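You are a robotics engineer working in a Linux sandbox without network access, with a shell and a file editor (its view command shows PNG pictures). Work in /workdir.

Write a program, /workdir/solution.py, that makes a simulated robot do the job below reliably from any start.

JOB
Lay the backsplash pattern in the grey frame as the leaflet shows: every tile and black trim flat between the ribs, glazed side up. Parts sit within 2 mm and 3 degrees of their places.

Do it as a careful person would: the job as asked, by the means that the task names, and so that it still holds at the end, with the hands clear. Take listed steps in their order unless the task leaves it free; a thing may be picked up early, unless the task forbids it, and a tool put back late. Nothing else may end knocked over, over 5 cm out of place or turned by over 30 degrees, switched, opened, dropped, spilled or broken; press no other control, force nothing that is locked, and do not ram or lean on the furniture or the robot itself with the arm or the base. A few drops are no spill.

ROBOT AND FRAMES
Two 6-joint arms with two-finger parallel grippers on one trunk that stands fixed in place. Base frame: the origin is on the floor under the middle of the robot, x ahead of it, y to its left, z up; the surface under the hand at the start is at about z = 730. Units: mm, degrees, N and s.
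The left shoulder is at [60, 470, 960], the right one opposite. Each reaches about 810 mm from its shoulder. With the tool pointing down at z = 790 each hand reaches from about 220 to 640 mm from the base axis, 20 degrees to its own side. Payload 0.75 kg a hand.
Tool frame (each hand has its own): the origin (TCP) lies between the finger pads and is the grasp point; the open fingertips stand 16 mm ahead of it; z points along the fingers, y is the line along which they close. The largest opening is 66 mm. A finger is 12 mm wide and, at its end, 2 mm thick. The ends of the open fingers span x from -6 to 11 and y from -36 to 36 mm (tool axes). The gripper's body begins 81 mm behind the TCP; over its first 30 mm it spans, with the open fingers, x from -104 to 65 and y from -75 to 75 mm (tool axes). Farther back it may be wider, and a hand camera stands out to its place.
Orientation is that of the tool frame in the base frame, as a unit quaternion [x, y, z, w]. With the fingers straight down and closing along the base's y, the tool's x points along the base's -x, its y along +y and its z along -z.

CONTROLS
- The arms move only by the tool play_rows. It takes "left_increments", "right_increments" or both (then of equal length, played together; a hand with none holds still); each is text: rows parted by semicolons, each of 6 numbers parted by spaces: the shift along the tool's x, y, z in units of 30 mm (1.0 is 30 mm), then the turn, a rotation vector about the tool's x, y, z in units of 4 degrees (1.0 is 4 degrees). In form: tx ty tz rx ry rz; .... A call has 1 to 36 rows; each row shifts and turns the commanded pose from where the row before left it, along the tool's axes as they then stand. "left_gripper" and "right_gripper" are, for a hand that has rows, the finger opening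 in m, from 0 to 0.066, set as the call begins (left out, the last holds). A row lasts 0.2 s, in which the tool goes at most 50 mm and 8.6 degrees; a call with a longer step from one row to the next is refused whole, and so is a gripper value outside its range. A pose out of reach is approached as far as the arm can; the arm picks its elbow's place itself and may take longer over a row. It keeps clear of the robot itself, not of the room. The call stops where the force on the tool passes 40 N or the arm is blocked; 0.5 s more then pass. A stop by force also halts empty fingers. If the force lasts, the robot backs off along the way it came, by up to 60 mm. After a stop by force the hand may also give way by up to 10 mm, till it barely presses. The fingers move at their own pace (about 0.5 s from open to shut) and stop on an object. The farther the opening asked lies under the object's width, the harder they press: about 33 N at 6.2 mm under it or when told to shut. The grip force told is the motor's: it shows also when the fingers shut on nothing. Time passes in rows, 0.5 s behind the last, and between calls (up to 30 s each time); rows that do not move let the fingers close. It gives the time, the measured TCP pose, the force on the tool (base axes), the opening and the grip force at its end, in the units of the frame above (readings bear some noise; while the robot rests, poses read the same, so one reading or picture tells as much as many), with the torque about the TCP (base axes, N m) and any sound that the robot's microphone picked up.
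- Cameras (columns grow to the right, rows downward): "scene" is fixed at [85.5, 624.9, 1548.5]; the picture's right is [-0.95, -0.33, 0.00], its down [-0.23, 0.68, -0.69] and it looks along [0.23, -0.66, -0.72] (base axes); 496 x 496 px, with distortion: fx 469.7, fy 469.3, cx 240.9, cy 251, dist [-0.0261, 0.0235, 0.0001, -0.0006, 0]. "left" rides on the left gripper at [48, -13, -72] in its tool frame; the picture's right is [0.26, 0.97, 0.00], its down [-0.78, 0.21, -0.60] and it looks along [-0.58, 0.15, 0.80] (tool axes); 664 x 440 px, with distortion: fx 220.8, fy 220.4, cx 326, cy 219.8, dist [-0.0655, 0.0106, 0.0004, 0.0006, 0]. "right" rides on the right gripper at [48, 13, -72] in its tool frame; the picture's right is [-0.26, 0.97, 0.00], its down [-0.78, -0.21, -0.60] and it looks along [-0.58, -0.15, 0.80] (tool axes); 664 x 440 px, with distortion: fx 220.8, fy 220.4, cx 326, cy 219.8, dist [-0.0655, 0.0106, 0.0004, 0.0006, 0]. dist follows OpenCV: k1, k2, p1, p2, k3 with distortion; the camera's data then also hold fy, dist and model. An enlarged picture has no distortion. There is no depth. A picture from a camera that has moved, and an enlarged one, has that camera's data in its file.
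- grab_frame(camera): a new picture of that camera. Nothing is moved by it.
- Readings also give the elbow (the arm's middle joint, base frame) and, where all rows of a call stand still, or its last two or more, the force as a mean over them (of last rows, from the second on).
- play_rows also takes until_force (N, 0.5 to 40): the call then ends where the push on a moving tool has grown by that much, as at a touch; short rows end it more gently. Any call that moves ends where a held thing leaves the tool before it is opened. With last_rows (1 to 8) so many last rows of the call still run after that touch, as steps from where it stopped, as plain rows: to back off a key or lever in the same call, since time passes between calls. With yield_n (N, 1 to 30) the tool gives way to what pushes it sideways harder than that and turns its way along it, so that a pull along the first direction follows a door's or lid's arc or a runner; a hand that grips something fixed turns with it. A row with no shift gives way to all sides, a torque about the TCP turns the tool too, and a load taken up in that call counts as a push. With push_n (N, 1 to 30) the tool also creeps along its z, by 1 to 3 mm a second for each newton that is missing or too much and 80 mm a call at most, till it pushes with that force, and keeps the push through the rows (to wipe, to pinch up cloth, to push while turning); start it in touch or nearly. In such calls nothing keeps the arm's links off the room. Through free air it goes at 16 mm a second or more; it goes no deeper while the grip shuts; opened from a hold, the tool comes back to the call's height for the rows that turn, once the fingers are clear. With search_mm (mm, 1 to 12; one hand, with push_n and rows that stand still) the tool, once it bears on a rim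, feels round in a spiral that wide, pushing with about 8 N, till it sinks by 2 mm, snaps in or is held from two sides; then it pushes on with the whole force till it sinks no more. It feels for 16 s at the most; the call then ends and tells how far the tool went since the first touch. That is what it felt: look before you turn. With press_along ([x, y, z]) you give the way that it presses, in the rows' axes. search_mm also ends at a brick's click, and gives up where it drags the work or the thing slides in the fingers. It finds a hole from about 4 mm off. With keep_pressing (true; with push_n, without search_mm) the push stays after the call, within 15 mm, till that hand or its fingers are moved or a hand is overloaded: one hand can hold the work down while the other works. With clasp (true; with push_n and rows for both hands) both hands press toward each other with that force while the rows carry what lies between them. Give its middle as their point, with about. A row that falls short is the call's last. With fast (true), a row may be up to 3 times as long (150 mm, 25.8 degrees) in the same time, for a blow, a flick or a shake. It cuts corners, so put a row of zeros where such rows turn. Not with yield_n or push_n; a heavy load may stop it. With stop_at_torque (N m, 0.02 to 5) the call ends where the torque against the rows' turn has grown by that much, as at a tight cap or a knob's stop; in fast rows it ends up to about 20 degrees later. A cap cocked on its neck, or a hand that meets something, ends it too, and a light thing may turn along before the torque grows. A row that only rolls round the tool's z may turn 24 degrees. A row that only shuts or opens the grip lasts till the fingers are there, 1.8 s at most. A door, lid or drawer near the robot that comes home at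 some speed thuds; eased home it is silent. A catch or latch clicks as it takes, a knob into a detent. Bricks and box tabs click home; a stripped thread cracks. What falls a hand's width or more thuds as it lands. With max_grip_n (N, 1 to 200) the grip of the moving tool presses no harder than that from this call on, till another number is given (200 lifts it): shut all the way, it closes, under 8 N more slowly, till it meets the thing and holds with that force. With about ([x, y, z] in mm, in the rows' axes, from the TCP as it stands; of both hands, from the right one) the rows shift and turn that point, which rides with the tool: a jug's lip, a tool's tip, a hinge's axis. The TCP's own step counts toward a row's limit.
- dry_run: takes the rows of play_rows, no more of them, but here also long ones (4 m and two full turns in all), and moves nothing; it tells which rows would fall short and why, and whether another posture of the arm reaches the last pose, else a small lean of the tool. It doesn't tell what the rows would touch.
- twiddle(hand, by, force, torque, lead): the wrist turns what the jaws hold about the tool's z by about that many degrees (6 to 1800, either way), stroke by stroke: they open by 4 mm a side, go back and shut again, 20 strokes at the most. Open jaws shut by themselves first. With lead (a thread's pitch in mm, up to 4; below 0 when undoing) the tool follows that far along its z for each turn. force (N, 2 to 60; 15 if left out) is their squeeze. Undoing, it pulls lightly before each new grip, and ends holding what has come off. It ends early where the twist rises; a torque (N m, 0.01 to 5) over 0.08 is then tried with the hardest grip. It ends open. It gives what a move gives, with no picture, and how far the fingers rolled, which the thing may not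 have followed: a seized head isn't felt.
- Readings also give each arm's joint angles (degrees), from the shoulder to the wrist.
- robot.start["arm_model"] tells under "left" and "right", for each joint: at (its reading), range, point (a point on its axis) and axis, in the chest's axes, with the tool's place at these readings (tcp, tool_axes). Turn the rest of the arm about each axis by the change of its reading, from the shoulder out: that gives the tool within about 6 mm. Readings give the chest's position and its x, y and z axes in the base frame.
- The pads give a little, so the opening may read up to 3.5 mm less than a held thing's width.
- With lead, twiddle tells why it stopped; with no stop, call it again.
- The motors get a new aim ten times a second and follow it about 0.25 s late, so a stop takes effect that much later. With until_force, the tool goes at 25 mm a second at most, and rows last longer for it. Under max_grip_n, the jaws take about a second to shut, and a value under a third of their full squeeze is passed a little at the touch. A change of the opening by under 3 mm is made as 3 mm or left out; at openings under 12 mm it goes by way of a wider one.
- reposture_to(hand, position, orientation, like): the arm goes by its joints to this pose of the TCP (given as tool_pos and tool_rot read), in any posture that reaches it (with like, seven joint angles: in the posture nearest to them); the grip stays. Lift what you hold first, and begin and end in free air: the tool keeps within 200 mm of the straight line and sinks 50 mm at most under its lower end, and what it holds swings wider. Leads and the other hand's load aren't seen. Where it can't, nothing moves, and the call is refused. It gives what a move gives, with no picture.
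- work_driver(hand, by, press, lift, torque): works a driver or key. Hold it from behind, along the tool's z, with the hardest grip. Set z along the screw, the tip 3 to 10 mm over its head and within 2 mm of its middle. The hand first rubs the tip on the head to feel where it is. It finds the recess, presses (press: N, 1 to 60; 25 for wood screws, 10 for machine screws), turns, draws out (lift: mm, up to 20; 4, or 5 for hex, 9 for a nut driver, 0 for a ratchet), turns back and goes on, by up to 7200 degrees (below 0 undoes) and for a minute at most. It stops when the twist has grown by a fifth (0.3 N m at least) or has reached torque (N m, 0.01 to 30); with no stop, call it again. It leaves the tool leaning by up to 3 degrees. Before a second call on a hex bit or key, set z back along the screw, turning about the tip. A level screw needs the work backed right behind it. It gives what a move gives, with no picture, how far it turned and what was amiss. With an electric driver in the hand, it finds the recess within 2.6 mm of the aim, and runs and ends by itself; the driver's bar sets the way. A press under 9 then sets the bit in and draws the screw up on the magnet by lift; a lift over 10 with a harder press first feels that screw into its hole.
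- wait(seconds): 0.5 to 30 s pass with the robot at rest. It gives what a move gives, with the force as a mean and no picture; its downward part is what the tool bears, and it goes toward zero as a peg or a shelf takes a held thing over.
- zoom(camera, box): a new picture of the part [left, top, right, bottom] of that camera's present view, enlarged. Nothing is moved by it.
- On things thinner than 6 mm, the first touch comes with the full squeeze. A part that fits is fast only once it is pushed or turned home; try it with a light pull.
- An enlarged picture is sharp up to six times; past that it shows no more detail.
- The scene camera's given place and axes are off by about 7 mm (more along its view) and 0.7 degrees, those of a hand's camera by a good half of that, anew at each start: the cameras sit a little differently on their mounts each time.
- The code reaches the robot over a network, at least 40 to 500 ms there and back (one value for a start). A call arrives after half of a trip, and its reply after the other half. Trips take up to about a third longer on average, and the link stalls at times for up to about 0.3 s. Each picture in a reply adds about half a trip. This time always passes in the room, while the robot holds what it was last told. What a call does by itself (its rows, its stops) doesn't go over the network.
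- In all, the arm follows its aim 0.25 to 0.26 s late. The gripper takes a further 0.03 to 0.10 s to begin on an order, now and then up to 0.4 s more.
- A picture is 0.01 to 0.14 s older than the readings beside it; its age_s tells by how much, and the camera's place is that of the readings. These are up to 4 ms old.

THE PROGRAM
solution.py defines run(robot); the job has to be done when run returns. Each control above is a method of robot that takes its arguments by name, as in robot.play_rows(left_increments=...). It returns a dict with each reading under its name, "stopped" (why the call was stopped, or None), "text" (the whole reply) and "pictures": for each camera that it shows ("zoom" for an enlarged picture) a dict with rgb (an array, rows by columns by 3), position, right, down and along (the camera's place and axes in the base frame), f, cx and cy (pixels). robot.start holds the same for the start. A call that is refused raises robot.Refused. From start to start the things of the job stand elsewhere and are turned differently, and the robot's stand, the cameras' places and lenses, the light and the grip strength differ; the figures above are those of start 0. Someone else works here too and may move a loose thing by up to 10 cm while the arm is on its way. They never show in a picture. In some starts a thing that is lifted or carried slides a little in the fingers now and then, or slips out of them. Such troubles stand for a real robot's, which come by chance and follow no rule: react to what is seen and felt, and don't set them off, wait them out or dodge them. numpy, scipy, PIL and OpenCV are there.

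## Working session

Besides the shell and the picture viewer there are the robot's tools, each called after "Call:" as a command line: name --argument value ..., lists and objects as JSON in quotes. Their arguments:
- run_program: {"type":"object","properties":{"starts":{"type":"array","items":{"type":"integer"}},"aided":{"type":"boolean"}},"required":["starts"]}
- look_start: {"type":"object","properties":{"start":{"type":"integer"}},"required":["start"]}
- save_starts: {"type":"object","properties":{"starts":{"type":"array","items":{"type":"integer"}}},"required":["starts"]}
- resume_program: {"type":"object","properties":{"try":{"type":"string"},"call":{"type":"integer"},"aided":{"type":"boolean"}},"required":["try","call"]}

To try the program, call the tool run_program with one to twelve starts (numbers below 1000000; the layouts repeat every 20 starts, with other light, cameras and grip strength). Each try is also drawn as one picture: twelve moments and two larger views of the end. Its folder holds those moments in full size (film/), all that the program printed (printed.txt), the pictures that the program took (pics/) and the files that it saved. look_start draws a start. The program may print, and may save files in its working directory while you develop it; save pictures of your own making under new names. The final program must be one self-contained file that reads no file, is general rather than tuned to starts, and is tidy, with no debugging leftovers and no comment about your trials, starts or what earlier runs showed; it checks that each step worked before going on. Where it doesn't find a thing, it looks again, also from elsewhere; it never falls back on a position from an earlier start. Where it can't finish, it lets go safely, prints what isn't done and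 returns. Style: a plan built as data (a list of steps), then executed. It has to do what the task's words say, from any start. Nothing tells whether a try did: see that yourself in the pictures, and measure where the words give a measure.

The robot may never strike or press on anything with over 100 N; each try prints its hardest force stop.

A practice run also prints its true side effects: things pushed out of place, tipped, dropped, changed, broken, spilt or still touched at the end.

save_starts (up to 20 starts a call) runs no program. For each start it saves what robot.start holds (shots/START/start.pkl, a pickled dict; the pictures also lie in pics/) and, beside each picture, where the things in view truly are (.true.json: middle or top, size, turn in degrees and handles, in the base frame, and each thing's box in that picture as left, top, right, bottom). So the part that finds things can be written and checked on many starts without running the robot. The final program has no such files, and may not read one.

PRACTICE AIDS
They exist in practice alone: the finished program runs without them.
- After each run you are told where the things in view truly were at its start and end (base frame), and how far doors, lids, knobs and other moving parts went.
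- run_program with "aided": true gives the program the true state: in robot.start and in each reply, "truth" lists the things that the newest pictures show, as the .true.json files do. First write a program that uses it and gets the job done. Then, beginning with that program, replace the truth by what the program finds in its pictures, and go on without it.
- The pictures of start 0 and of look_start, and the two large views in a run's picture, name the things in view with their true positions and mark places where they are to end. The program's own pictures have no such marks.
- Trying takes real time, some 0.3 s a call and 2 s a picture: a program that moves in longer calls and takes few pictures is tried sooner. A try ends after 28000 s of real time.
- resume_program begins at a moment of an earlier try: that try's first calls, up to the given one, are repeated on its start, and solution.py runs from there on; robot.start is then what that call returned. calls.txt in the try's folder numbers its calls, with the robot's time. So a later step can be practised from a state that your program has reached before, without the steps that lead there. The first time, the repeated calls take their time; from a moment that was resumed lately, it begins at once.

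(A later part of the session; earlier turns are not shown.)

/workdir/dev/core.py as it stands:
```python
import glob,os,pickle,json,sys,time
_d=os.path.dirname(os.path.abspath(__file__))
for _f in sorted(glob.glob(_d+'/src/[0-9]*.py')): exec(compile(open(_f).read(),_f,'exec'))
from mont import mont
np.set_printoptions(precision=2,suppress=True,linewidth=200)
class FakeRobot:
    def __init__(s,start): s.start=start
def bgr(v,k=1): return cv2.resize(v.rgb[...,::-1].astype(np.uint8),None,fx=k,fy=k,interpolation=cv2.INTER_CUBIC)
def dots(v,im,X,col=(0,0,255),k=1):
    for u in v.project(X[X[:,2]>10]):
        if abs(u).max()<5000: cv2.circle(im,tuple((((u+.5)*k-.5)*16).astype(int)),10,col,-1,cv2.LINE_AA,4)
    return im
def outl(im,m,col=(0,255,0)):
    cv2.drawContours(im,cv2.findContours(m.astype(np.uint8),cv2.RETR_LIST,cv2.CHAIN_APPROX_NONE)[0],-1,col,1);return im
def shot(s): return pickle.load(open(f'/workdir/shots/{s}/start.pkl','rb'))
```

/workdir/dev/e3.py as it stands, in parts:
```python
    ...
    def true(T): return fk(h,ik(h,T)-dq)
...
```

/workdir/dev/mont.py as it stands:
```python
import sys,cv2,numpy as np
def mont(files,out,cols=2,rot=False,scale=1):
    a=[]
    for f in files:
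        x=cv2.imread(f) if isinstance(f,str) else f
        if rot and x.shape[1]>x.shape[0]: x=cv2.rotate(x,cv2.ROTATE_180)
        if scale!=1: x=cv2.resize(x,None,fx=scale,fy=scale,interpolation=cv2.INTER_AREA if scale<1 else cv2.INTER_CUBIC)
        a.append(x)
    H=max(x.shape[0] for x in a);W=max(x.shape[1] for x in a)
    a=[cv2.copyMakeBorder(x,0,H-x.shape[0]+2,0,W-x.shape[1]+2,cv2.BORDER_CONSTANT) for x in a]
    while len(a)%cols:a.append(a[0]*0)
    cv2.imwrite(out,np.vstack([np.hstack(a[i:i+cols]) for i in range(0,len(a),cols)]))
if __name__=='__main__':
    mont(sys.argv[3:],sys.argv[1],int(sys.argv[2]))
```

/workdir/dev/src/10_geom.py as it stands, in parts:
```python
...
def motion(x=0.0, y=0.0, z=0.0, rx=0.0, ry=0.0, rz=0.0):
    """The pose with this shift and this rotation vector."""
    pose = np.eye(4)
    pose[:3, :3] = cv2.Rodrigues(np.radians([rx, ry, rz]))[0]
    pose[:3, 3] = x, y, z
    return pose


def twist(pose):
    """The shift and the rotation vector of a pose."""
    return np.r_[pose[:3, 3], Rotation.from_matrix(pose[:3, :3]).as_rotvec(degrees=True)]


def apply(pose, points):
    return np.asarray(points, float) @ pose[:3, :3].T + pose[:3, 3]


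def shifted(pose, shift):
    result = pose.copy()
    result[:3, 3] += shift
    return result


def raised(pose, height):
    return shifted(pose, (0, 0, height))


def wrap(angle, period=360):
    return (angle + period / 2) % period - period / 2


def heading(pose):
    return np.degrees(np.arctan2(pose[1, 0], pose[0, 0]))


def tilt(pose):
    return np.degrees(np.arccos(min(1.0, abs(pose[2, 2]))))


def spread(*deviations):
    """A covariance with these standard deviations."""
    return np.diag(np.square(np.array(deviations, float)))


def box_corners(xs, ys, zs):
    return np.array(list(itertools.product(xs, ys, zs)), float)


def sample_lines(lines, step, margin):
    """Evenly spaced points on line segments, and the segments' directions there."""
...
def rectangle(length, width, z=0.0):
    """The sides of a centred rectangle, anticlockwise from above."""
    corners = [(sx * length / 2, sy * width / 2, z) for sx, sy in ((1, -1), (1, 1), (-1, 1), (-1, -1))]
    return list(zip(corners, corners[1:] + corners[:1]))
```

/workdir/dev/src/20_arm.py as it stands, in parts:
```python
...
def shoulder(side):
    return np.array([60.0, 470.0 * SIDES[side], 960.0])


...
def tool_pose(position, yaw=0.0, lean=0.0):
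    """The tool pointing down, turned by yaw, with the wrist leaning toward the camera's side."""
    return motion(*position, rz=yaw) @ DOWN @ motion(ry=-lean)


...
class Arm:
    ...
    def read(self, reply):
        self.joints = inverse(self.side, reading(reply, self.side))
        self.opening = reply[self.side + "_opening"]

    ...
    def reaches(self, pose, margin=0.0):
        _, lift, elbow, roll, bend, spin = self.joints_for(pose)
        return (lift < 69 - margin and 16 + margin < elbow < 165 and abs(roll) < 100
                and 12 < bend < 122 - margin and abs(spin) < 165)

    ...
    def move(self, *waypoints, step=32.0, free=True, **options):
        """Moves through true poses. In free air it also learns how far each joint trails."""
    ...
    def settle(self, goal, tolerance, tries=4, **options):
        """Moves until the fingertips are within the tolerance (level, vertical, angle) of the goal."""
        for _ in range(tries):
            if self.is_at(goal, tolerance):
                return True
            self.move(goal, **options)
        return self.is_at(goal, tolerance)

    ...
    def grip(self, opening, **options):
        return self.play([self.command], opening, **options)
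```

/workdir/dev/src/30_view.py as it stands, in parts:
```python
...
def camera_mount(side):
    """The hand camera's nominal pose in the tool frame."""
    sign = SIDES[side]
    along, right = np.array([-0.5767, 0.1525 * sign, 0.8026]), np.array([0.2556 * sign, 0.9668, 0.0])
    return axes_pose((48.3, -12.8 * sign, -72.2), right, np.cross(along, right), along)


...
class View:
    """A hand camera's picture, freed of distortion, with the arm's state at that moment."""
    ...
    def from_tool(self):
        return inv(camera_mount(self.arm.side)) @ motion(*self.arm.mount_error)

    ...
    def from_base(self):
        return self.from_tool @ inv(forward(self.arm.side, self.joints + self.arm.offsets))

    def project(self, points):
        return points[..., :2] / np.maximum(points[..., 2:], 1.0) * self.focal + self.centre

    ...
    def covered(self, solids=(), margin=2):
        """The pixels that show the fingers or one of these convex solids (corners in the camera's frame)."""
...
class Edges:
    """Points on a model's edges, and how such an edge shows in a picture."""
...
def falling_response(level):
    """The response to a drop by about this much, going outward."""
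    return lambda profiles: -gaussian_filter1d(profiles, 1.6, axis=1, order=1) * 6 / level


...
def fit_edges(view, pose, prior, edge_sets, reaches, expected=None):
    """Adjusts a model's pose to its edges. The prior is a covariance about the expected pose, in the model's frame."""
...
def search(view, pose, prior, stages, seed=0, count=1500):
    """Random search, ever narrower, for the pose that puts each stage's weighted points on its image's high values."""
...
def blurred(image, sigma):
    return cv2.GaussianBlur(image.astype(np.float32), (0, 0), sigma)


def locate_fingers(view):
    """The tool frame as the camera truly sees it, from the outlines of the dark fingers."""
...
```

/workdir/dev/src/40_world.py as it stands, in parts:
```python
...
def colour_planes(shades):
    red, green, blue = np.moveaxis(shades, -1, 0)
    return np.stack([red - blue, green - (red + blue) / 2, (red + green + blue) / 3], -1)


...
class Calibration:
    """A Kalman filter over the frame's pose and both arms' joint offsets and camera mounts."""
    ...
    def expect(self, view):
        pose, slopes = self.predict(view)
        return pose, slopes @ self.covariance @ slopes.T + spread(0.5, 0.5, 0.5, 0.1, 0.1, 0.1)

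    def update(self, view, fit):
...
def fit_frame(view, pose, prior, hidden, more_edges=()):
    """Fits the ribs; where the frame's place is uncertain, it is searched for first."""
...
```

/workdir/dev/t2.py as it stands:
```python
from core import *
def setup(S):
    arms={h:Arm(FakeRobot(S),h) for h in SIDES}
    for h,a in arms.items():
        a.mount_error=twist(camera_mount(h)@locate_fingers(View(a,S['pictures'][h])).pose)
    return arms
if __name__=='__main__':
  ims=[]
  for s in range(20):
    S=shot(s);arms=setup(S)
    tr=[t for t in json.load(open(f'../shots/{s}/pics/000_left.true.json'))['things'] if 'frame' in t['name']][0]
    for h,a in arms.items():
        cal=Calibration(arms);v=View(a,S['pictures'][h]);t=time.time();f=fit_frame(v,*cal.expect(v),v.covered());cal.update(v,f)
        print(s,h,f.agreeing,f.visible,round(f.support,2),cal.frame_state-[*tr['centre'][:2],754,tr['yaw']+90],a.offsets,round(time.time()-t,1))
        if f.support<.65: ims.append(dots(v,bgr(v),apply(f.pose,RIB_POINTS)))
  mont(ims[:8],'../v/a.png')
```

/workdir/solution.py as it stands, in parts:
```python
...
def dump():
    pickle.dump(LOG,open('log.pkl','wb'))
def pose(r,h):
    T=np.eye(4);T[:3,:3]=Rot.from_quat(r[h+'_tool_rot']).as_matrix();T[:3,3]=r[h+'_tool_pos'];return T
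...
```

```bash
cd /workdir/dev/src
cat > 45_parts.py <<'E'

@dataclass(eq=False)
class Part:
    """A tile or trim. Its pose has the origin in the middle of the glazed face and x along the long side."""
    colour: str
    shape: str
    pose: np.ndarray

    @property
    def size(self):
        return np.array(SIZES[self.shape])

    def corners(self, grow=0.0):
        length, width = self.size / 2 + grow
        return box_corners((-length, length), (-width, width), (0, -THICKNESS))


def likeness(view, colour):
    """How much each pixel looks like this glaze, from 0 to 1."""
    planes = colour_planes(blurred(view.shades, 0.8)) - view.arm.grey - COLOURS[colour]
    chroma = (planes[..., 0] / (0.2 if colour in ("white", "black") else 0.35)) ** 2 + (planes[..., 1] / 0.14) ** 2
    light = {"white": np.minimum(planes[..., 2], 0) / 0.3, "black": np.maximum(planes[..., 2], 0) / 0.4}
    return np.exp(-chroma - light.get(colour, planes[..., 2] / 0.9) ** 2)


def part_edges(view, part, pose, hidden, into=np.eye(4)):
    """The outline of a part's glazed face, for a part at about this pose in the camera."""
    length, width = part.size
    inside = view.project(apply(pose, sample_lines(rectangle(length - 9, width - 9), 3.0, 0.0)[0]))
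    inside = inside[~view.at(hidden, inside)]
    planes = colour_planes(view.shades)
    glaze = np.median(view.at(planes, inside), 0) if len(inside) else np.zeros(3)
    unlike = norm((planes - glaze) / (0.3, 0.2, 0.3), axis=2).astype(np.float32)
    points, directions = sample_lines(rectangle(length - 0.6, width - 0.6, -0.5), 2.0, 2.0)
    return Edges(apply(into, points), directions @ into[:3, :3].T, -unlike, falling_response(0.3), hidden)


def fit_part(view, part, pose, prior, hidden):
    """The part's pose in the camera, from a guess with this covariance."""
    length, width = part.size
    inner, outer = (sample_lines(rectangle(length + grow, width + grow), 4.0, 0.0)[0] for grow in (-4, 4))
    glaze = (likeness(view, part.colour) - 0.4) * ~hidden
    rim = np.vstack([inner, outer]), np.repeat([1.0, -0.7], [len(inner), len(outer)])
    stages = [(width, [(blurred(glaze, blur), *rim)]) for width, blur in ((1, 3), (0.5, 2), (0.2, 1), (0.08, 1))]
    start = search(view, pose, prior, stages, count=400)
    return fit_edges(view, start, prior, [part_edges(view, part, start, hidden)], (5, 3, 2, 2), pose)


def find_parts(view, hidden):
    """The parts that lie wholly in this picture."""
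    camera, parts = inv(view.from_base), []
    fringe = cv2.dilate(hidden.astype(np.uint8), np.ones((3, 3), np.uint8)) > 0
    for colour in COLOURS:
        mask = cv2.morphologyEx(((likeness(view, colour) > 0.37) & ~hidden).astype(np.uint8), cv2.MORPH_OPEN,
                                np.ones((3, 3), np.uint8))
        for contour in cv2.findContours(mask, cv2.RETR_EXTERNAL, cv2.CHAIN_APPROX_NONE)[0]:
            pixels = contour[:, 0].astype(float)
            rays = np.c_[(pixels - view.centre) / view.focal, np.ones(len(pixels))] @ camera[:3, :3].T
            if len(pixels) < 40 or view.at(fringe, pixels).mean() > 0.1 or rays[:, 2].max() > -0.3:
                continue
            spots = camera[:2, 3] + rays[:, :2] * (BOARD_Z + THICKNESS - camera[2, 3]) / rays[:, 2:]
            middle, sides, yaw = cv2.minAreaRect(spots.astype(np.float32))
            if sides[0] < sides[1]:
                sides, yaw = sides[::-1], yaw + 90
            for shape, size in SIZES.items():
                if ("trim" in shape) == (colour == "black") and np.all(np.abs(np.subtract(sides, size)) < 5 + 0.16 * np.array(size)):
                    part = Part(colour, shape, motion(*middle, BOARD_Z + THICKNESS, rz=yaw))
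                    fit = fit_part(view, part, view.from_base @ part.pose, spread(5, 5, 3, 1, 1, 3), hidden)
                    part.pose = camera @ fit.pose
                    if fit.support > 0.6:
                        parts.append(part)
    return parts

E
cat > 60_job.py <<'E'

# ---------------------------------------------------------------- looking

class Failure(Exception):
    """A step that did not work."""


def viewpoint(arm, target, distance, yaw=0.0, least_lean=0):
    """A pose within reach from which the camera sees the target in the clear part of its picture."""
    aim = camera_mount(arm.side)[:3, 3] + distance * np.array([-0.2, 0.0, 0.98])
    bearing = np.degrees(np.arctan2(*(target - shoulder(arm.side))[1::-1]))
    options = [(abs(lean) + 25 * swing, tool_pose(target, yaw + swing * wrap(bearing - yaw), lean) @ motion(*-aim))
               for lean in range(least_lean, 50, 5) for swing in (0, 0.25, 0.5, 0.75, 1)]
    poses = [pose for _, pose in sorted(options, key=lambda option: option[0])]
    return next((pose for pose in poses if arm.reaches(pose, 2) and clear_of_trunk(pose, 25)), None)


HAND_BULK = np.vstack([box_corners((-100, 65), (-75, 75), (-81, -111)), box_corners((-45, 45), (-100, 100), (-120,)),
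                       box_corners((-55, 55), (-55, 55), (-HAND,))])
TRUNK_FRONT = 135.0


def clear_of_trunk(pose, margin=0.0):
    return apply(pose, HAND_BULK)[:, 0].min() > TRUNK_FRONT + margin


class Cell:
    """The robot, and what it knows about the frame and the parts."""

    def __init__(self, robot):
        self.robot = robot
        self.arms = {side: Arm(robot, side) for side in SIDES}
        self.calibration = Calibration(self.arms)
        self.parts = []

    @property
    def frame(self):
        return self.calibration.frame

    def look(self, arm):
        return View(arm, self.robot.grab_frame(camera=arm.side)["pictures"][arm.side])

    def park(self, arm):
        rest = tool_pose((340, 440 * SIDES[arm.side], 930))
        if norm((arm.pose - rest)[:3, 3]) > 30:
            arm.move(raised(arm.pose, max(0.0, 850 - arm.pose[2, 3])), rest, step=45)

    def use(self, side):
        """This arm, with the other one out of its way."""
        for other in self.arms.values():
            if other.side != side:
                self.park(other)
        return self.arms[side]

    def see_frame(self, view, hidden):
        fit = fit_frame(view, *self.calibration.expect(view), hidden)
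        good = fit.support > 0.6 and fit.agreeing > 100
        if good:
            self.calibration.update(view, fit)
        print("frame", view.arm.side, fit.agreeing, fit.visible, self.calibration.frame_state, view.arm.offsets)
        return good

    def calibrate(self):
        for arm in self.arms.values():
            view = View(arm, self.robot.start["pictures"][arm.side])
            arm.mount_error = twist(camera_mount(arm.side) @ locate_fingers(view).pose)
        view = View(self.arms["left"], self.robot.start["pictures"]["left"])
        seen = inv(view.from_base) @ fit_frame(view, *self.calibration.expect(view), view.covered()).pose
        self.calibration.frame_state[:2] = seen[:2, 3]
        self.calibration.covariance[:2, :2] = spread(20, 20)
        for side, sign in SIDES.items():
            arm = self.use(side)
            for spot, distance, yaw in (((-40, 40), 200, -10), ((-20, 70), 170, -70), ((-60, 20), 150, 10)):
                arm.move(viewpoint(arm, apply(self.frame, (spot[0], spot[1] * sign, 0)), distance, yaw * sign))
                view = self.look(arm)
                if self.see_frame(view, view.covered()) and arm.grey is None:
                    floor = view.project(apply(view.from_base @ self.frame, FLOOR_SPOTS))
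                    arm.grey = np.median(view.at(colour_planes(view.shades), floor[~view.at(view.covered(), floor)]), 0)


FLOOR_SPOTS = box_corners(np.arange(-1.5, 2) * GRID, np.arange(-2.5, 3) * GRID, (0,))

E
cd ..
cat > dbg.py <<'E'

# ---- development harness (not part of the final program)
import pickle as _pk, time as _tm, traceback as _tb, copy as _cp
np.set_printoptions(precision=2,suppress=True,linewidth=200)
class Logged:
    def __init__(s,robot,n0=0):
        s._r=robot;s.start=robot.start;s.Refused=robot.Refused;s.log=[('start',{},s._strip(robot.start),0)];s.n=n0;s.last=robot.start
    def _strip(s,r):
        r=dict(r)
        if r.get('pictures'): r['pictures']={k:{a:b for a,b in p.items() if a!='rgb'} for k,p in r['pictures'].items()}
        return r
    def __getattr__(s,name):
        if name.startswith('_'): raise AttributeError(name)
        def f(**kw):
            t=_tm.time();s.n+=1;r=getattr(s._r,name)(**kw);s.log.append((name,dict(kw),s._strip(r),_tm.time()-t))
            if 'left_tool_pos' in r: s.last=r
            if r.get('stopped'): print('   [stopped]',r['stopped'])
            return r
        return f
    def __reduce__(s): return (dict,())
NOTES=[]
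def note(robot,tag,**kw): NOTES.append(dict(n=robot.n,tag=tag,**_cp.deepcopy(kw)))
def run(robot):
    r=Logged(robot);t=_tm.time()
    try: main(r)
    except Exception: print(_tb.format_exc())
    print('calls',r.n,'real s',round(_tm.time()-t),'robot s',r.last['time_s'])
    _pk.dump((r.log,NOTES),open('log.pkl','wb'))
E
cat > mk.sh <<'E'
#!/bin/sh
# dev build: sources + harness + experiment
cd /workdir/dev; cat src/[0-9]*.py dbg.py "$@" > ../solution.py; python3 -c "import ast;ast.parse(open('../solution.py').read())"
E
chmod +x mk.sh
cat > e5.py <<'E'
def grasp(part,k=0,lean=0,off=0,depth=5.5):
    G=part.pose@motion(rz=90*k)@motion(off,0,0)@DOWN@motion(ry=-lean)
    low=min(apply(G,[TIP_NEAR,TIP_FAR])[:,2]);mid=apply(G,TIP)
    return shifted(G,apply(part.pose@motion(rz=90*k),(off,0,0))-[mid[0],mid[1],low+depth])
def main(robot):
    import os;print(os.getcwd(),os.path.exists('/workdir/dev/e5.py'))
    c=Cell(robot);c.calibrate()
    def shot(arm,tag,zoom=None,**kw):
        v=c.look(arm);note(robot,tag,side=arm.side,off=arm.offsets,me=arm.mount_error,grey=arm.grey,frame=c.frame,**kw)
        if zoom: robot.zoom(camera=arm.side,box=zoom);note(robot,tag+'z',side=arm.side,off=arm.offsets,me=arm.mount_error,grey=arm.grey,frame=c.frame,**kw)
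        return v
    found={}
    for side,spots in(('right',[(30,-300),(-120,-330),(-170,0)]),('left',[(-170,0),(-130,320),(40,320)])):
        arm=c.use(side);found[side]=[]
        for sp in spots:
            P=viewpoint(arm,apply(c.frame,(*sp,0)),330);print(sp,P[:3,3],tilt(P));arm.move(P,step=45)
            v=shot(arm,'survey');ps=find_parts(v,v.covered());found[side]+=ps
            for p in ps: print('   ',p.colour,p.shape,twist(p.pose))
    def test(side,shape,colour,near,lean,off=0,depth=5.5,yaw=0):
        arm=c.use(side);p=min([p for p in found['left']+found['right'] if p.shape==shape and p.colour==colour],key=lambda p:norm(p.pose[:2,3]-apply(c.frame,(*near,0))[:2]))
        k=min(range(4) if shape=='square' else (0,2),key=lambda k:abs(wrap(heading(p.pose)+90*k-yaw)))
        G=lambda:grasp(p,k,lean,off,depth)
        print('TEST',side,shape,colour,lean,off,depth,arm.reaches(G()),robot.n)
        arm.move(raised(arm.pose,max(0,820-arm.pose[2,3])),raised(G(),60),opening=66 if 'trim' not in shape else 36)
        for hgt in(60,25,8,0):
            arm.move(raised(G(),hgt)); 
            if hgt==0: arm.settle(G(),(2,1,2))
            v=shot(arm,'over',[166,40,498,260] if hgt in(25,0) else None,part=(p.colour,p.shape,p.pose))
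            f=fit_part(v,p,v.from_base@p.pose,spread(3,3,2,.5,.5,2),v.covered());new=inv(v.from_base)@f.pose
            print(' h',hgt,'miss',twist(inv(raised(G(),hgt))@arm.pose),'fit',twist(inv(p.pose)@new),f.agreeing,f.visible,'lead',arm.lead)
            p.pose=motion(*new[:3,3],rz=heading(new))
        g=inv(arm.pose)@p.pose
        arm.grip(0);print(' closed',arm.opening,robot.last[side+'_finger_force']);arm.grip(0);print(' closed',arm.opening,robot.last[side+'_finger_force'])
        T=arm.pose
        for tag,P in(('shut',None),('lift',raised(T,25)),('moved',shifted(T,(40,0,40))),('back',raised(T,20))):
            if P is not None: arm.move(P)
            v=shot(arm,tag,[166,40,498,260] if tag=='lift' else None,part=(p.colour,p.shape,arm.pose@g))
            f=fit_part(v,p,v.from_tool@g,spread(4,2,3,3,6,3),v.covered());g2=inv(v.from_tool)@f.pose
            print(' ',tag,'in hand',twist(inv(g)@g2),f.agreeing,f.visible,arm.opening,'z',arm.pose[2,3]-T[2,3]);
        arm.move(raised(T,6));arm.move(raised(T,-1),free=False);arm.grip(p.size[1]+12);arm.move(raised(T,50));shot(arm,'after',part=(p.colour,p.shape,p.pose))
    test('left','long','white',(-50,239),0)
    test('left','long','green',(68,239),30,depth=5.5)
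    test('left','long trim','black',(-156,0),15,0,4.5,-90)
    test('left','long trim','black',(-156,0),30,-60,5,-90)
    test('left','long trim','black',(-156,0),30,-110,6,-90)
    test('right','square','blue',(-90,-325),0,depth=3.5)
    test('right','square','yellow',(-10,-325),35,depth=5.5)
    test('right','short trim','black',(0,-207),10,0,4)
E
./mk.sh e5.py; python3 - <<'E'
import sys;sys.path.insert(0,'/workdir/dev')
from core import *
from t2 import setup
for s in (16,13,0,4):
    S=shot(s);arms=setup(S);tr=[t for t in json.load(open(f'/workdir/shots/{s}/pics/000_left.true.json'))['things'] if 'frame' in t['name']][0]
    F=motion(*tr['centre'][:2],754)
    for side,sign in SIDES.items():
        for spot, distance, yaw in (((-40, 40), 200, -10), ((-20, 70), 170, -70), ((-60, 20), 150, 10),((30,300),330,0),((-120,330),330,0),((-170,0),330,0)):
            P=viewpoint(arms[side], apply(F, (spot[0], spot[1] * sign, 0)), distance, yaw * sign)
            print(s,side,spot,None if P is None else (P[:3,3],tilt(P).round(),heading(P@DOWN).round()))
E
```

```text
16 left (-40, 40) (array([425.4 ,  91.16, 877.8 ]), np.float64(0.0), np.float64(-10.0))
16 left (-20, 70) (array([451.92, 100.94, 848.4 ]), np.float64(0.0), np.float64(-70.0))
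16 left (-60, 20) (array([410.8 ,  75.78, 828.8 ]), np.float64(0.0), np.float64(10.0))
16 left (30, 300) (array([ 467.3,  352.8, 1005.2]), np.float64(0.0), np.float64(0.0))
16 left (-120, 330) (array([ 317.3,  382.8, 1005.2]), np.float64(0.0), np.float64(0.0))
16 left (-170, 0) (array([ 267.3,   52.8, 1005.2]), np.float64(0.0), np.float64(0.0))
16 right (-40, 40) (array([425.4 , -11.16, 877.8 ]), np.float64(0.0), np.float64(10.0))
16 right (-20, 70) (array([451.92, -20.94, 848.4 ]), np.float64(0.0), np.float64(70.0))
16 right (-60, 20) (array([410.8 ,   4.22, 828.8 ]), np.float64(0.0), np.float64(-10.0))
16 right (30, 300) (array([ 467.3, -272.8, 1005.2]), np.float64(0.0), np.float64(0.0))
16 right (-120, 330) (array([ 317.3, -302.8, 1005.2]), np.float64(0.0), np.float64(0.0))
16 right (-170, 0) (array([ 267.3,   27.2, 1005.2]), np.float64(0.0), np.float64(0.0))
13 left (-40, 40) (array([514.74,  93.04, 878.05]), np.float64(5.0), np.float64(-10.0))
13 left (-20, 70) (array([549.09, 108.72, 849.29]), np.float64(5.0), np.float64(-70.0))
13 left (-60, 20) (array([510.8 ,  75.78, 828.8 ]), np.float64(0.0), np.float64(10.0))
13 left (30, 300) (array([ 567.3,  352.8, 1005.2]), np.float64(0.0), np.float64(0.0))
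13 left (-120, 330) (array([ 417.3,  382.8, 1005.2]), np.float64(0.0), np.float64(0.0))
13 left (-170, 0) (array([ 367.3,   52.8, 1005.2]), np.float64(0.0), np.float64(0.0))
13 right (-40, 40) (array([493.56, -16.78, 875.73]), np.float64(15.0), np.float64(10.0))
13 right (-20, 70) (array([540.58, -52.09, 847.6 ]), np.float64(20.0), np.float64(70.0))
13 right (-60, 20) (array([477.98,  10.  , 829.53]), np.float64(25.0), np.float64(-10.0))
13 right (30, 300) (array([ 567.3, -272.8, 1005.2]), np.float64(0.0), np.float64(0.0))
13 right (-120, 330) (array([ 417.3, -302.8, 1005.2]), np.float64(0.0), np.float64(0.0))
13 right (-170, 0) (array([323.95,  27.2 , 998.31]), np.float64(10.0), np.float64(0.0))
0 left (-40, 40) (array([375.4 ,  -8.84, 877.8 ]), np.float64(0.0), np.float64(-10.0))
0 left (-20, 70) (array([401.92,   0.94, 848.4 ]), np.float64(0.0), np.float64(-70.0))
0 left (-60, 20) (array([360.8 , -24.22, 828.8 ]), np.float64(0.0), np.float64(10.0))
0 left (30, 300) (array([ 417.3,  252.8, 1005.2]), np.float64(0.0), np.float64(0.0))
0 left (-120, 330) (array([ 267.3,  282.8, 1005.2]), np.float64(0.0), np.float64(0.0))
0 left (-170, 0) None
0 right (-40, 40) (array([ 375.4 , -111.16,  877.8 ]), np.float64(0.0), np.float64(10.0))
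0 right (-20, 70) (array([ 401.92, -120.94,  848.4 ]), np.float64(0.0), np.float64(70.0))
0 right (-60, 20) (array([360.8 , -95.78, 828.8 ]), np.float64(0.0), np.float64(-10.0))
0 right (30, 300) (array([ 417.3, -372.8, 1005.2]), np.float64(0.0), np.float64(0.0))
0 right (-120, 330) (array([ 267.3, -402.8, 1005.2]), np.float64(0.0), np.float64(0.0))
0 right (-170, 0) None
4 left (-40, 40) (array([525.4 , 141.16, 877.8 ]), np.float64(0.0), np.float64(-10.0))
4 left (-20, 70) (array([551.92, 150.94, 848.4 ]), np.float64(0.0), np.float64(-70.0))
4 left (-60, 20) (array([510.8 , 125.78, 828.8 ]), np.float64(0.0), np.float64(10.0))
4 left (30, 300) (array([ 567.3,  402.8, 1005.2]), np.float64(0.0), np.float64(0.0))
4 left (-120, 330) (array([ 417.3,  432.8, 1005.2]), np.float64(0.0), np.float64(0.0))
4 left (-170, 0) (array([ 367.3,  102.8, 1005.2]), np.float64(0.0), np.float64(0.0))
4 right (-40, 40) (array([473.11,  29.62, 869.71]), np.float64(25.0), np.float64(10.0))
4 right (-20, 70) (array([537.82,  -9.69, 845.6 ]), np.float64(25.0), np.float64(70.0))
4 right (-60, 20) (array([468.39,  54.68, 825.77]), np.float64(35.0), np.float64(5.0))
4 right (30, 300) (array([ 545.47, -222.8 , 1002.7 ]), np.float64(5.0), np.float64(0.0))
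4 right (-120, 330) (array([ 417.3, -252.8, 1005.2]), np.float64(0.0), np.float64(0.0))
4 right (-170, 0) (array([308.98,  56.43, 992.06]), np.float64(15.0), np.float64(15.0))
```

Call:
run_program --starts '[16]' --aided true

```text
start 16: the program ran to its end; ended at 202 s after 249 calls; force stops 0; side effects: none; picture: runs/008_start16/film.png
truly, at the start (base frame, mm): setting frame middle [455.0, 40.0, 750.0], turned -90.0 degrees; long tile middle [405.0, 279.0, 748.0], turned 3.0 degrees; long tile middle [405.0, 445.0, 748.0], turned -2.0 degrees; long tile middle [523.0, 362.0, 748.0], turned 0.0 degrees; long tile middle [287.0, 279.0, 748.0], turned 2.0 degrees; square tile middle [445.0, -285.0, 748.0], turned -93.0 degrees; long tile middle [405.0, 362.0, 748.0], turned 3.0 degrees; long tile middle [530.0, 289.0, 748.0], turned 171.0 degrees; long tile middle [287.0, 362.0, 748.0], turned 0.0 degrees; long tile middle [523.0, 445.0, 748.0], turned 2.0 degrees; square tile middle [365.0, -365.0, 748.0], turned -93.0 degrees; square tile middle [285.0, -285.0, 748.0], turned -87.0 degrees; square tile middle [445.0, -365.0, 748.0], turned -92.0 degrees; square tile middle [525.0, -285.0, 748.0], turned -90.0 degrees; square tile middle [285.0, -365.0, 748.0], turned -88.0 degrees; square tile middle [525.0, -365.0, 748.0], turned -93.0 degrees
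truly, at the end (base frame, mm): setting frame middle [455.0, 40.0, 750.0], turned -90.0 degrees; long tile middle [405.0, 279.0, 748.0], turned 3.0 degrees; long tile middle [405.0, 445.0, 748.0], turned -2.0 degrees; long tile middle [524.0, 359.0, 748.0], turned 0.0 degrees; long tile middle [287.0, 279.0, 748.0], turned 2.0 degrees; square tile middle [442.0, -286.0, 748.0], turned -93.0 degrees; long tile middle [407.0, 359.0, 748.0], turned 2.0 degrees; long tile middle [519.0, 260.0, 748.0], turned 168.0 degrees; long tile middle [287.0, 362.0, 748.0], turned 0.0 degrees; long tile middle [523.0, 445.0, 748.0], turned 2.0 degrees; square tile middle [365.0, -365.0, 748.0], turned -93.0 degrees; square tile middle [285.0, -285.0, 748.0], turned -87.0 degrees; square tile middle [445.0, -365.0, 748.0], turned -92.0 degrees; square tile middle [525.0, -285.0, 748.0], turned -90.0 degrees; square tile middle [285.0, -365.0, 748.0], turned -88.0 degrees; square tile middle [525.0, -365.0, 748.0], turned -93.0 degrees
 -0.29 -0.56 -0.56  0.93]
 h 0 miss [-1.01  0.81 -0.93 -0.06 -0.12  0.08] fit [-0.49  0.1  -0.11 -0.56 -0.14  0.03] 83 84 lead [-0.19 -0.61 -0.26 -0.43 -0.62  0.11]
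 closed 43.9 32.8
 closed 43.9 32.9
  shut in hand [ 1.51  1.52  0.43 -0.61 -1.65 -0.11] 64 66 43.9 z 0.0
  lift in hand [ 1.39  1.5   0.21 -0.94 -2.46  0.09] 63 66 43.9 z 23.247523991651065
  moved in hand [ 1.38  1.42 -0.18 -0.82 -1.8  -0.09] 66 67 43.9 z 38.42302074706629
  back in hand [ 1.42  1.5   0.23 -0.9  -2.21 -0.  ] 66 66 43.9 z 19.81649180885688
TEST right square yellow 35 0 5.5 True 190
 h 60 miss [ 3.26 -2.03  1.32  0.72  0.68 -0.37] fit [-0.28 -1.74 -7.37  0.34  0.02 -0.26] 84 84 lead [ 0.11  0.44  0.54 -2.35 -0.12  2.04]
 h 25 miss [-2.94  2.61 -2.26 -0.29 -0.08  0.39] fit [ 0.25 -0.08 -0.98  0.4   0.02  0.03] 83 84 lead [-0.46  0.95 -0.14 -3.23 -0.28  2.48]
 h 8 miss [ 0.12  2.18  0.27 -0.54  0.22 -0.  ] fit [-0.06 -1.03 -1.16 -0.4  -0.14  0.26] 75 84 lead [-0.38  0.74  0.68 -2.28  0.29  1.92]
 h 0 miss [ 3.67 -0.06  0.37 -0.01  0.33  1.06] fit [ 0.02  4.78 -0.69  0.53 -0.14 -0.22] 61 84 lead [ 0.06  0.4   0.48 -0.62  0.27  0.6 ]
 closed 43.9 32.7
 closed 43.9 32.6
  shut in hand [ 0.01 -3.85  1.43 -5.92 -0.87  1.12] 53 60 43.9 z 0.0
  lift in hand [ 0.09 -2.08  2.   -4.09 -0.45  0.67] 54 59 43.9 z 23.188167440290727
  moved in hand [ 0.15 -3.84  0.77 -4.47  0.21 -0.24] 53 60 43.9 z 38.309963648689404
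  back in hand [ 0.02 -2.18  1.95 -4.18 -0.36  0.57] 55 59 43.9 z 22.21740977482409
TEST right short trim black 10 0 4 True 220
 h 60 miss [-2.14  0.6  -0.3   0.18  0.38 -0.02] fit [ 1.91 -1.18  4.79 -0.05 -0.21  0.12] 129 159 lead [ 0.27 -1.19  0.75 -0.4  -0.88  0.42]
 h 25 miss [-2.71 -0.16 -1.21  0.54 -0.59  0.07] fit [-4.09  0.66  4.35 -0.07  0.54 -0.22] 92 147 lead [ 0.07  0.31  0.87 -0.8  -0.78  0.66]
 h 8 miss [-1.64  0.09 -0.68 -0.09 -0.21  0.3 ] fit [ 2.48 -0.44 -3.14  0.07 -0.02  0.01] 143 159 lead [ 0.22  0.36  0.86 -0.26 -0.62  0.81]
 h 0 miss [ 0.79 -1.63  0.7   0.24  0.17  0.47] fit [ 0.27  0.08  0.4   0.01 -0.1   0.03] 137 159 lead [ 0.22 -1.33  0.65 -0.28  0.1   0.41]
 closed 13.2 33.2
 closed 13.2 32.6
  shut in hand [ 0.58 -1.86  0.78  0.5  -0.49 -0.08] 115 121 13.2 z 0.0
  lift in hand [ 0.   -1.73  1.01  0.29 -0.4  -0.1 ] 113 119 13.2 z 21.676882605905462
  moved in hand [-2.05 -1.65  1.23  0.02 -0.87  0.01] 102 115 13.2 z 37.68568588516416
  back in hand [-0.1  -1.79  0.8   0.36 -0.53 -0.1 ] 112 118 13.2 z 21.332088123196286
calls 249 real s 250 robot s 201.7
```

```bash
cd /workdir; cat runs/008_start16/printed.txt | cut -c1-220; ls runs/008_start16/ ; ls runs/008_start16/pics | head -30
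```

```text
/workdir/runs/008_start16 True
frame left 480 606 [461.68  41.52 754.25   1.95] [-1.51 -0.08  0.03  3.74 -1.64  0.44]
frame left 453 571 [464.08  39.93 753.82   1.17] [-1.37  0.43 -0.72  3.92 -1.49  1.26]
frame left 500 543 [462.23  41.38 754.37   0.57] [-1.42 -0.03 -0.04  4.09 -1.73  1.75]
frame right 420 510 [459.82  38.93 754.45   0.24] [ 0.84 -0.03 -0.64 -2.16 -1.21 -0.11]
frame right 248 562 [459.82  38.93 754.45   0.24] [ 0.84 -0.03 -0.64 -2.16 -1.21 -0.11]
frame right 247 513 [459.82  38.93 754.45   0.24] [ 0.84 -0.03 -0.64 -2.16 -1.21 -0.11]
(30, -300) [ 473.4  -273.74 1005.65] 0.0
    blue square [ 529.5  -283.43  760.21   -0.4    -0.2    90.19]
    yellow square [ 450.62 -283.86  765.86   -0.4    -0.1    87.34]
    yellow square [ 374.05 -361.89  765.2     0.11    0.86   87.32]
    white square [ 529.33 -361.4   762.4    -1.1     1.34  177.19]
    white square [ 451.45 -361.71  763.14   -0.21    1.5   178.34]
    black short trim [ 453.52 -214.45  757.44    0.43    0.22    0.37]
(-120, -330) [ 323.53 -304.38 1005.65] 0.0
    blue square [ 526.75 -284.34  758.09   -0.36   -0.59   90.2 ]
    blue square [ 368.72 -285.31  760.54   -0.16   -0.34   93.29]
    blue square [ 291.13 -364.04  760.66   -0.28   -0.01    2.25]
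    blue square [ 290.61 -285.85  762.26    0.1    -0.09    3.17]
    yellow square [ 446.04 -285.02  762.45   -0.84   -1.07   87.27]
    yellow square [ 368.34 -363.19  763.83   -1.11   -0.05   87.69]
    white square [ 525.69 -363.14  760.16   -2.37    0.64  177.46]
    white square [ 446.92 -363.21  761.39   -1.19   -0.51   88.2 ]
(-170, 0) [ 272.12   25.4  1005.65] 0.0
    blue square [ 292.48 -362.01  754.15    0.01    0.09    3.2 ]
    blue square [ 291.44 -280.53  757.16   -0.27    0.03    3.55]
    green long [290.2  361.68 758.97   1.17   0.01   0.01]
    white long [289.62 274.49 763.48   4.35   0.69   2.82]
    black long trim [303.79  38.89 759.88  -0.47  -0.82  90.31]
    black long trim [247.99  56.03 760.32   0.14  -0.59  88.93]
(-170, 0) [ 272.12   51.   1005.65] 0.0
    blue square [ 368.22 -281.57  757.21   -0.32   -0.1    93.56]
    blue square [ 289.33 -281.59  757.81    0.22    0.08   93.18]
    green long [289.1  358.33 755.84   0.15   0.38   0.07]
    yellow square [ 449.11 -283.47  754.19    0.18   -0.13  177.2 ]
    white long [288.54 273.25 759.5    2.98   0.44   2.34]
    black long trim [300.94  39.51 763.12  -0.45   0.14  90.25]
    black long trim [246.48  54.4  759.79  -0.4   -0.08  88.83]
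(-130, 320) [ 310.75  371.17 1005.65] 0.0
    green long [521.69 361.21 757.84  -0.06   0.98   0.37]
    green long [407.23 442.96 756.36   0.88  -0.64 178.09]
    green long [291.31 360.97 757.04   0.1    0.57   0.08]
    white long [519.17 441.68 760.24   0.85   0.29   2.1 ]
    white long [405.54 361.11 760.71  -0.11   0.68   3.07]
    white long [291.3  279.67 758.99  -1.87   0.6    2.04]
    black short trim [303.22 100.32 757.32  -0.92   0.38  90.04]
(40, 320) [ 480.75  371.9  1005.65] 0.0
    green long [528.   359.22 758.3    0.05   1.27   0.26]
    green long [411.64 441.22 756.35  -0.49  -1.37 177.92]
    white long [526.91 439.95 760.22   1.32   1.01   2.29]
TEST left long white 0 0 5.5 True 27
 h 60 miss [-0.61 -2.79  0.58  0.84 -0.14 -0.54] fit [ 5.07 -1.2  -4.49  0.21  0.56  0.23] 132 132 lead [-0.11 -0.49  0.02  1.08  0.07 -0.67]
 h 25 miss [ 0.1  -3.55 -0.72  0.56  0.16 -0.22] fit [ 0.62  0.31 -1.36  0.34  0.75 -0.02] 132 132 lead [ 0.11  0.47  0.28  1.54 -0.31 -0.83]
 h 8 miss [ 1.91 -4.58  0.07  0.15  0.2   0.59] fit [ 0.07 -0.05 -0.29  0.26  0.63  0.02] 132 132 lead [ 0.06  0.44  0.25  1.53 -0.4  -0.94]
 h 0 miss [-1.25 -0.88 -0.21  0.12 -0.34  0.45] fit [ 0.37  0.01  0.31  0.08  0.6  -0.02] 132 132 lead [ 0.2   0.6  -0.67  1.39 -0.08 -0.91]
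 closed 44.2 32.5
 closed 44.2 32.7
  shut in hand [-1.85 -1.2  -0.87  0.45  0.81 -0.23] 113 113 44.2 z 0.0
  lift in hand [-1.85 -1.22 -0.77  0.21  0.66 -0.24] 113 113 44.2 z 19.69908611879191
  moved in hand [-1.86 -1.22 -0.88  0.47  0.71 -0.2 ] 109 113 44.2 z 37.358441133805286
  back in hand [-1.86 -1.21 -0.76  0.13  0.72 -0.23] 113 113 44.2 z 18.46166652304896
TEST left long green 30 0 5.5 True 54
 h 60 miss [-0.46  1.97  0.65  0.09  0.05 -0.16] fit [ 1.02  0.72 -3.12 -0.23 -0.28 -0.05] 121 128 lead [-0.19  0.28 -0.34  2.76 -0.21 -2.03]
 h 25 miss [-4.08 -2.99  0.07  0.36 -0.31 -0.06] fit [-0.7   0.29 -0.46 -0.49  0.08 -0.53] 126 132 lead [ 0.09  0.15  0.78  3.71 -0.3  -2.82]
 h 8 miss [-0.55 -2.82 -0.67  0.49 -0.05 -0.27] fit [ 1.58  0.07 -0.15 -0.31  0.33  0.26] 122 132 lead [ 0.4   0.3   0.55  4.48 -0.   -3.29]
 h 0 miss [ 0.5  -0.45  0.16  0.09  0.3   0.26] fit [-1.85  0.3   0.43 -0.58 -0.38  0.22] 102 132 lead [ 0.38 -1.48 -0.07  3.24  0.46 -2.65]
 closed 43.9 32.8
 closed 43.9 32.7
  shut in hand [-1.94 -1.09 -1.99 -1.17  0.21 -0.7 ] 94 104 43.9 z 0.0
  lift in hand [-1.97 -1.19 -1.9  -1.37  0.34 -0.93] 92 103 43.9 z 25.524714272899246
  moved in hand [-1.83 -1.14 -2.05 -1.3   0.32 -0.91] 94 103 43.9 z 39.73753374499029
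  back in hand [-1.92 -1.16 -1.99 -1.35  0.34 -0.89] 92 103 43.9 z 20.82490213417384
TEST left long trim black 15 0 4.5 True 82
 h 60 miss [ 3.85  1.13  0.71 -0.4   0.87  0.11] fit [ 2.45  2.39  3.78 -0.08  0.2  -0.24] 168 227 lead [ 0.24  0.55  0.05 -0.11  0.2   0.21]
 h 25 miss [-1.07  0.68 -2.06 -0.27  0.43  0.3 ] fit [ 2.29 -0.28  0.24 -0.04  0.26 -0.03] 180 225 lead [ 0.41  0.63  0.62 -0.46 -0.5   0.58]
 h 8 miss [ 0.64  1.6  -0.32  0.02 -0.14 -0.19] fit [ 2.99  0.2   0.76 -0.08  0.09 -0.14] 188 227 lead [ 0.08  0.61  0.4   0.18 -0.19  0.04]
 h 0 miss [-0.48  0.8  -0.09 -0.02 -0.08 -0.1 ] fit [ 2.08 -0.04 -0.37 -0.05  0.27 -0.32] 196 227 lead [-0.02  0.54  0.56  0.13 -0.24  0.16]
 closed 13.5 32.8
 closed 13.5 33.6
  shut in hand [ 0.01  0.52  3.15 -0.87 -1.1   0.99] 70 79 13.5 z 0.0
  lift in hand [ 0.    0.36  2.84 -0.81  0.17  0.75] 78 78 13.5 z 22.740759773562218
  moved in hand [-0.    0.32  2.61 -0.74 -0.44  0.84] 78 80 13.5 z 39.82345952622279
  back in hand [-0.    0.42  3.27 -0.92  0.38  0.78] 74 78 13.5 z 17.91453889424338
TEST left long trim black 30 -60 5 True 108
 h 60 miss [-0.35  1.34  0.15 -0.18 -0.32 -0.18] fit [ 2.38  0.88  0.7  -0.07 -0.28 -0.56] 230 269 lead [-0.09  0.57  0.53  0.13 -0.21  0.01]
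 h 25 miss [ 1.01 -2.38 -0.73  0.18 -0.08  0.09] fit [-0.22 -0.35  0.07  0.01 -0.18  0.06] 281 287 lead [ 0.03  0.88 -0.    0.49 -0.3  -0.46]
 h 8 miss [ 1.3  -2.24  0.08  0.23  0.07 -0.01] fit [-0.05 -0.52 -0.33  0.02 -0.13 -0.  ] 283 294 lead [ 0.08  0.85 -0.66  0.58 -0.34 -0.52]
 h 0 miss [-0.2  -1.37  0.51  0.23  0.02  0.02] fit [-0.4   0.36 -0.09  0.02 -0.22 -0.1 ] 265 295 lead [ 0.17  0.77 -0.52  0.43 -0.46 -0.3 ]
 closed 13.2 33.6
 closed 13.2 33.2
  shut in hand [-0.    2.43  1.13 -0.65 -1.38  0.22] 73 81 13.2 z 0.0
  lift in hand [ 0.    2.52  1.83 -0.87 -0.49 -0.03] 79 81 13.2 z 24.509430372658585
  moved in hand [-0.01  0.41 -2.23  0.85  4.41 -2.4 ] 54 93 13.2 z 34.984984256822486
  back in hand [-0.    2.53  1.83 -0.87 -0.52 -0.02] 81 81 13.2 z 16.170148342155358
TEST left long trim black 30 -110 6 True 134
 h 60 miss [ 0.72  1.29 -1.21  0.04 -0.14 -0.23] fit [-1.5  -2.76  0.46 -0.06 -0.22  0.16] 289 326 lead [-0.49 -0.87  0.45  1.1  -0.52 -1.27]
 h 25 miss [-0.84 -0.72 -1.    0.03  0.25 -0.02] fit [-1.14 -1.09 -0.75 -0.03 -0.18  0.14] 298 326 lead [-0.13  0.7   0.51 -0.1  -0.45  0.15]
 h 8 miss [-3.14  2.21 -0.14 -0.16  0.13 -0.23] fit [ 1.04  0.04  0.2  -0.03 -0.22 -0.15] 320 326 lead [ 0.15  0.58  0.21 -1.14 -0.44  1.53]
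 h 0 miss [-1.36 -0.5   0.79 -0.21 -0.38 -0.13] fit [ 2.3   0.39 -0.16  0.07 -0.29 -0.03] 310 326 lead [ 0.27  0.53  0.35  1.4  -0.23 -1.18]
 closed 13.5 32.8
 closed 13.5 33.1
  shut in hand [ 0.   -0.59  0.78 -0.12 -0.39  0.36] 44 69 13.5 z 0.0
  lift in hand [-0.36 -0.34  2.24 -0.73 -0.87  0.84] 61 65 13.5 z 20.72614869133554
  moved in hand [-0.   -0.76  1.44 -0.29 -0.17  0.5 ] 37 69 13.5 z 35.29916462241579
  back in hand [-0.68 -0.36  2.16 -1.27 -0.75  0.79] 63 64 13.5 z 20.727067018952084
TEST right square blue 0 0 3.5 True 161
 h 60 miss [ 0.87 -1.38  0.87  0.16  0.41  0.22] fit [ 0.48 -2.91 -3.09  0.24 -0.05 -0.  ] 84 84 lead [ 0.25  0.29  0.8  -0.48 -0.3   0.25]
 h 25 miss [ 1.65 -0.41 -0.88  0.17  0.29 -0.97] fit [ 0.56 -1.03 -1.15 -0.34 -0.24  0.04] 84 84 lead [ 0.19  0.53  0.72 -0.46 -0.96  0.56]
 h 8 miss [-2.16 -0.9  -1.21 -0.23 -0.36 -0.31] fit [-0.01 -0.32 -0.21 -0.46 -0.08  0.07] 83 84 lead [-0.03  0.63 -0.29 -0.56 -0.56  0.93]
 h 0 miss [-1.01  0.81 -0.93 -0.06 -0.12  0.08] fit [-0.49  0.1  -0.11 -0.56 -0.14  0.03] 83 84 lead [-0.19 -0.61 -0.26 -0.43 -0.62  0.11]
 closed 43.9 32.8
 closed 43.9 32.9
  shut in hand [ 1.51  1.52  0.43 -0.61 -1.65 -0.11] 64 66 43.9 z 0.0
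  lift in hand [ 1.39  1.5   0.21 -0.94 -2.46  0.09] 63 66 43.9 z 23.247523991651065
  moved in hand [ 1.38  1.42 -0.18 -0.82 -1.8  -0.09] 66 67 43.9 z 38.42302074706629
  back in hand [ 1.42  1.5   0.23 -0.9  -2.21 -0.  ] 66 66 43.9 z 19.81649180885688
TEST right square yellow 35 0 5.5 True 190
 h 60 miss [ 3.26 -2.03  1.32  0.72  0.68 -0.37] fit [-0.28 -1.74 -7.37  0.34  0.02 -0.26] 84 84 lead [ 0.11  0.44  0.54 -2.35 -0.12  2.04]
 h 25 miss [-2.94  2.61 -2.26 -0.29 -0.08  0.39] fit [ 0.25 -0.08 -0.98  0.4   0.02  0.03] 83 84 lead [-0.46  0.95 -0.14 -3.23 -0.28  2.48]
 h 8 miss [ 0.12  2.18  0.27 -0.54  0.22 -0.  ] fit [-0.06 -1.03 -1.16 -0.4  -0.14  0.26] 75 84 lead [-0.38  0.74  0.68 -2.28  0.29  1.92]
 h 0 miss [ 3.67 -0.06  0.37 -0.01  0.33  1.06] fit [ 0.02  4.78 -0.69  0.53 -0.14 -0.22] 61 84 lead [ 0.06  0.4   0.48 -0.62  0.27  0.6 ]
 closed 43.9 32.7
 closed 43.9 32.6
  shut in hand [ 0.01 -3.85  1.43 -5.92 -0.87  1.12] 53 60 43.9 z 0.0
  lift in hand [ 0.09 -2.08  2.   -4.09 -0.45  0.67] 54 59 43.9 z 23.188167440290727
  moved in hand [ 0.15 -3.84  0.77 -4.47  0.21 -0.24] 53 60 43.9 z 38.309963648689404
  back in hand [ 0.02 -2.18  1.95 -4.18 -0.36  0.57] 55 59 43.9 z 22.21740977482409
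TEST right short trim black 10 0 4 True 220
 h 60 miss [-2.14  0.6  -0.3   0.18  0.38 -0.02] fit [ 1.91 -1.18  4.79 -0.05 -0.21  0.12] 129 159 lead [ 0.27 -1.19  0.75 -0.4  -0.88  0.42]
 h 25 miss [-2.71 -0.16 -1.21  0.54 -0.59  0.07] fit [-4.09  0.66  4.35 -0.07  0.54 -0.22] 92 147 lead [ 0.07  0.31  0.87 -0.8  -0.78  0.66]
 h 8 miss [-1.64  0.09 -0.68 -0.09 -0.21  0.3 ] fit [ 2.48 -0.44 -3.14  0.07 -0.02  0.01] 143 159 lead [ 0.22  0.36  0.86 -0.26 -0.62  0.81]
 h 0 miss [ 0.79 -1.63  0.7   0.24  0.17  0.47] fit [ 0.27  0.08  0.4   0.01 -0.1   0.03] 137 159 lead [ 0.22 -1.33  0.65 -0.28  0.1   0.41]
 closed 13.2 33.2
 closed 13.2 32.6
  shut in hand [ 0.58 -1.86  0.78  0.5  -0.49 -0.08] 115 121 13.2 z 0.0
  lift in hand [ 0.   -1.73  1.01  0.29 -0.4  -0.1 ] 113 119 13.2 z 21.676882605905462
  moved in hand [-2.05 -1.65  1.23  0.02 -0.87  0.01] 102 115 13.2 z 37.68568588516416
  back in hand [-0.1  -1.79  0.8   0.36 -0.53 -0.1 ] 112 118 13.2 z 21.332088123196286
calls 249 real s 250 robot s 201.7
calls.txt
film
film.png
log.pkl
pics
printed.txt
solution.py
000_left.json
000_left.png
000_right.json
000_right.png
000_scene.json
000_scene.png
004_left.json
004_left.png
006_left.json
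006_left.png
009_left.json
009_left.png
013_right.json
013_right.png
015_right.json
015_right.png
018_right.json
018_right.png
020_right.json
020_right.png
022_right.json
022_right.png
025_right.json
025_right.png
029_left.json
029_left.png
032_left.json
032_left.png
034_left.json
034_left.png
```

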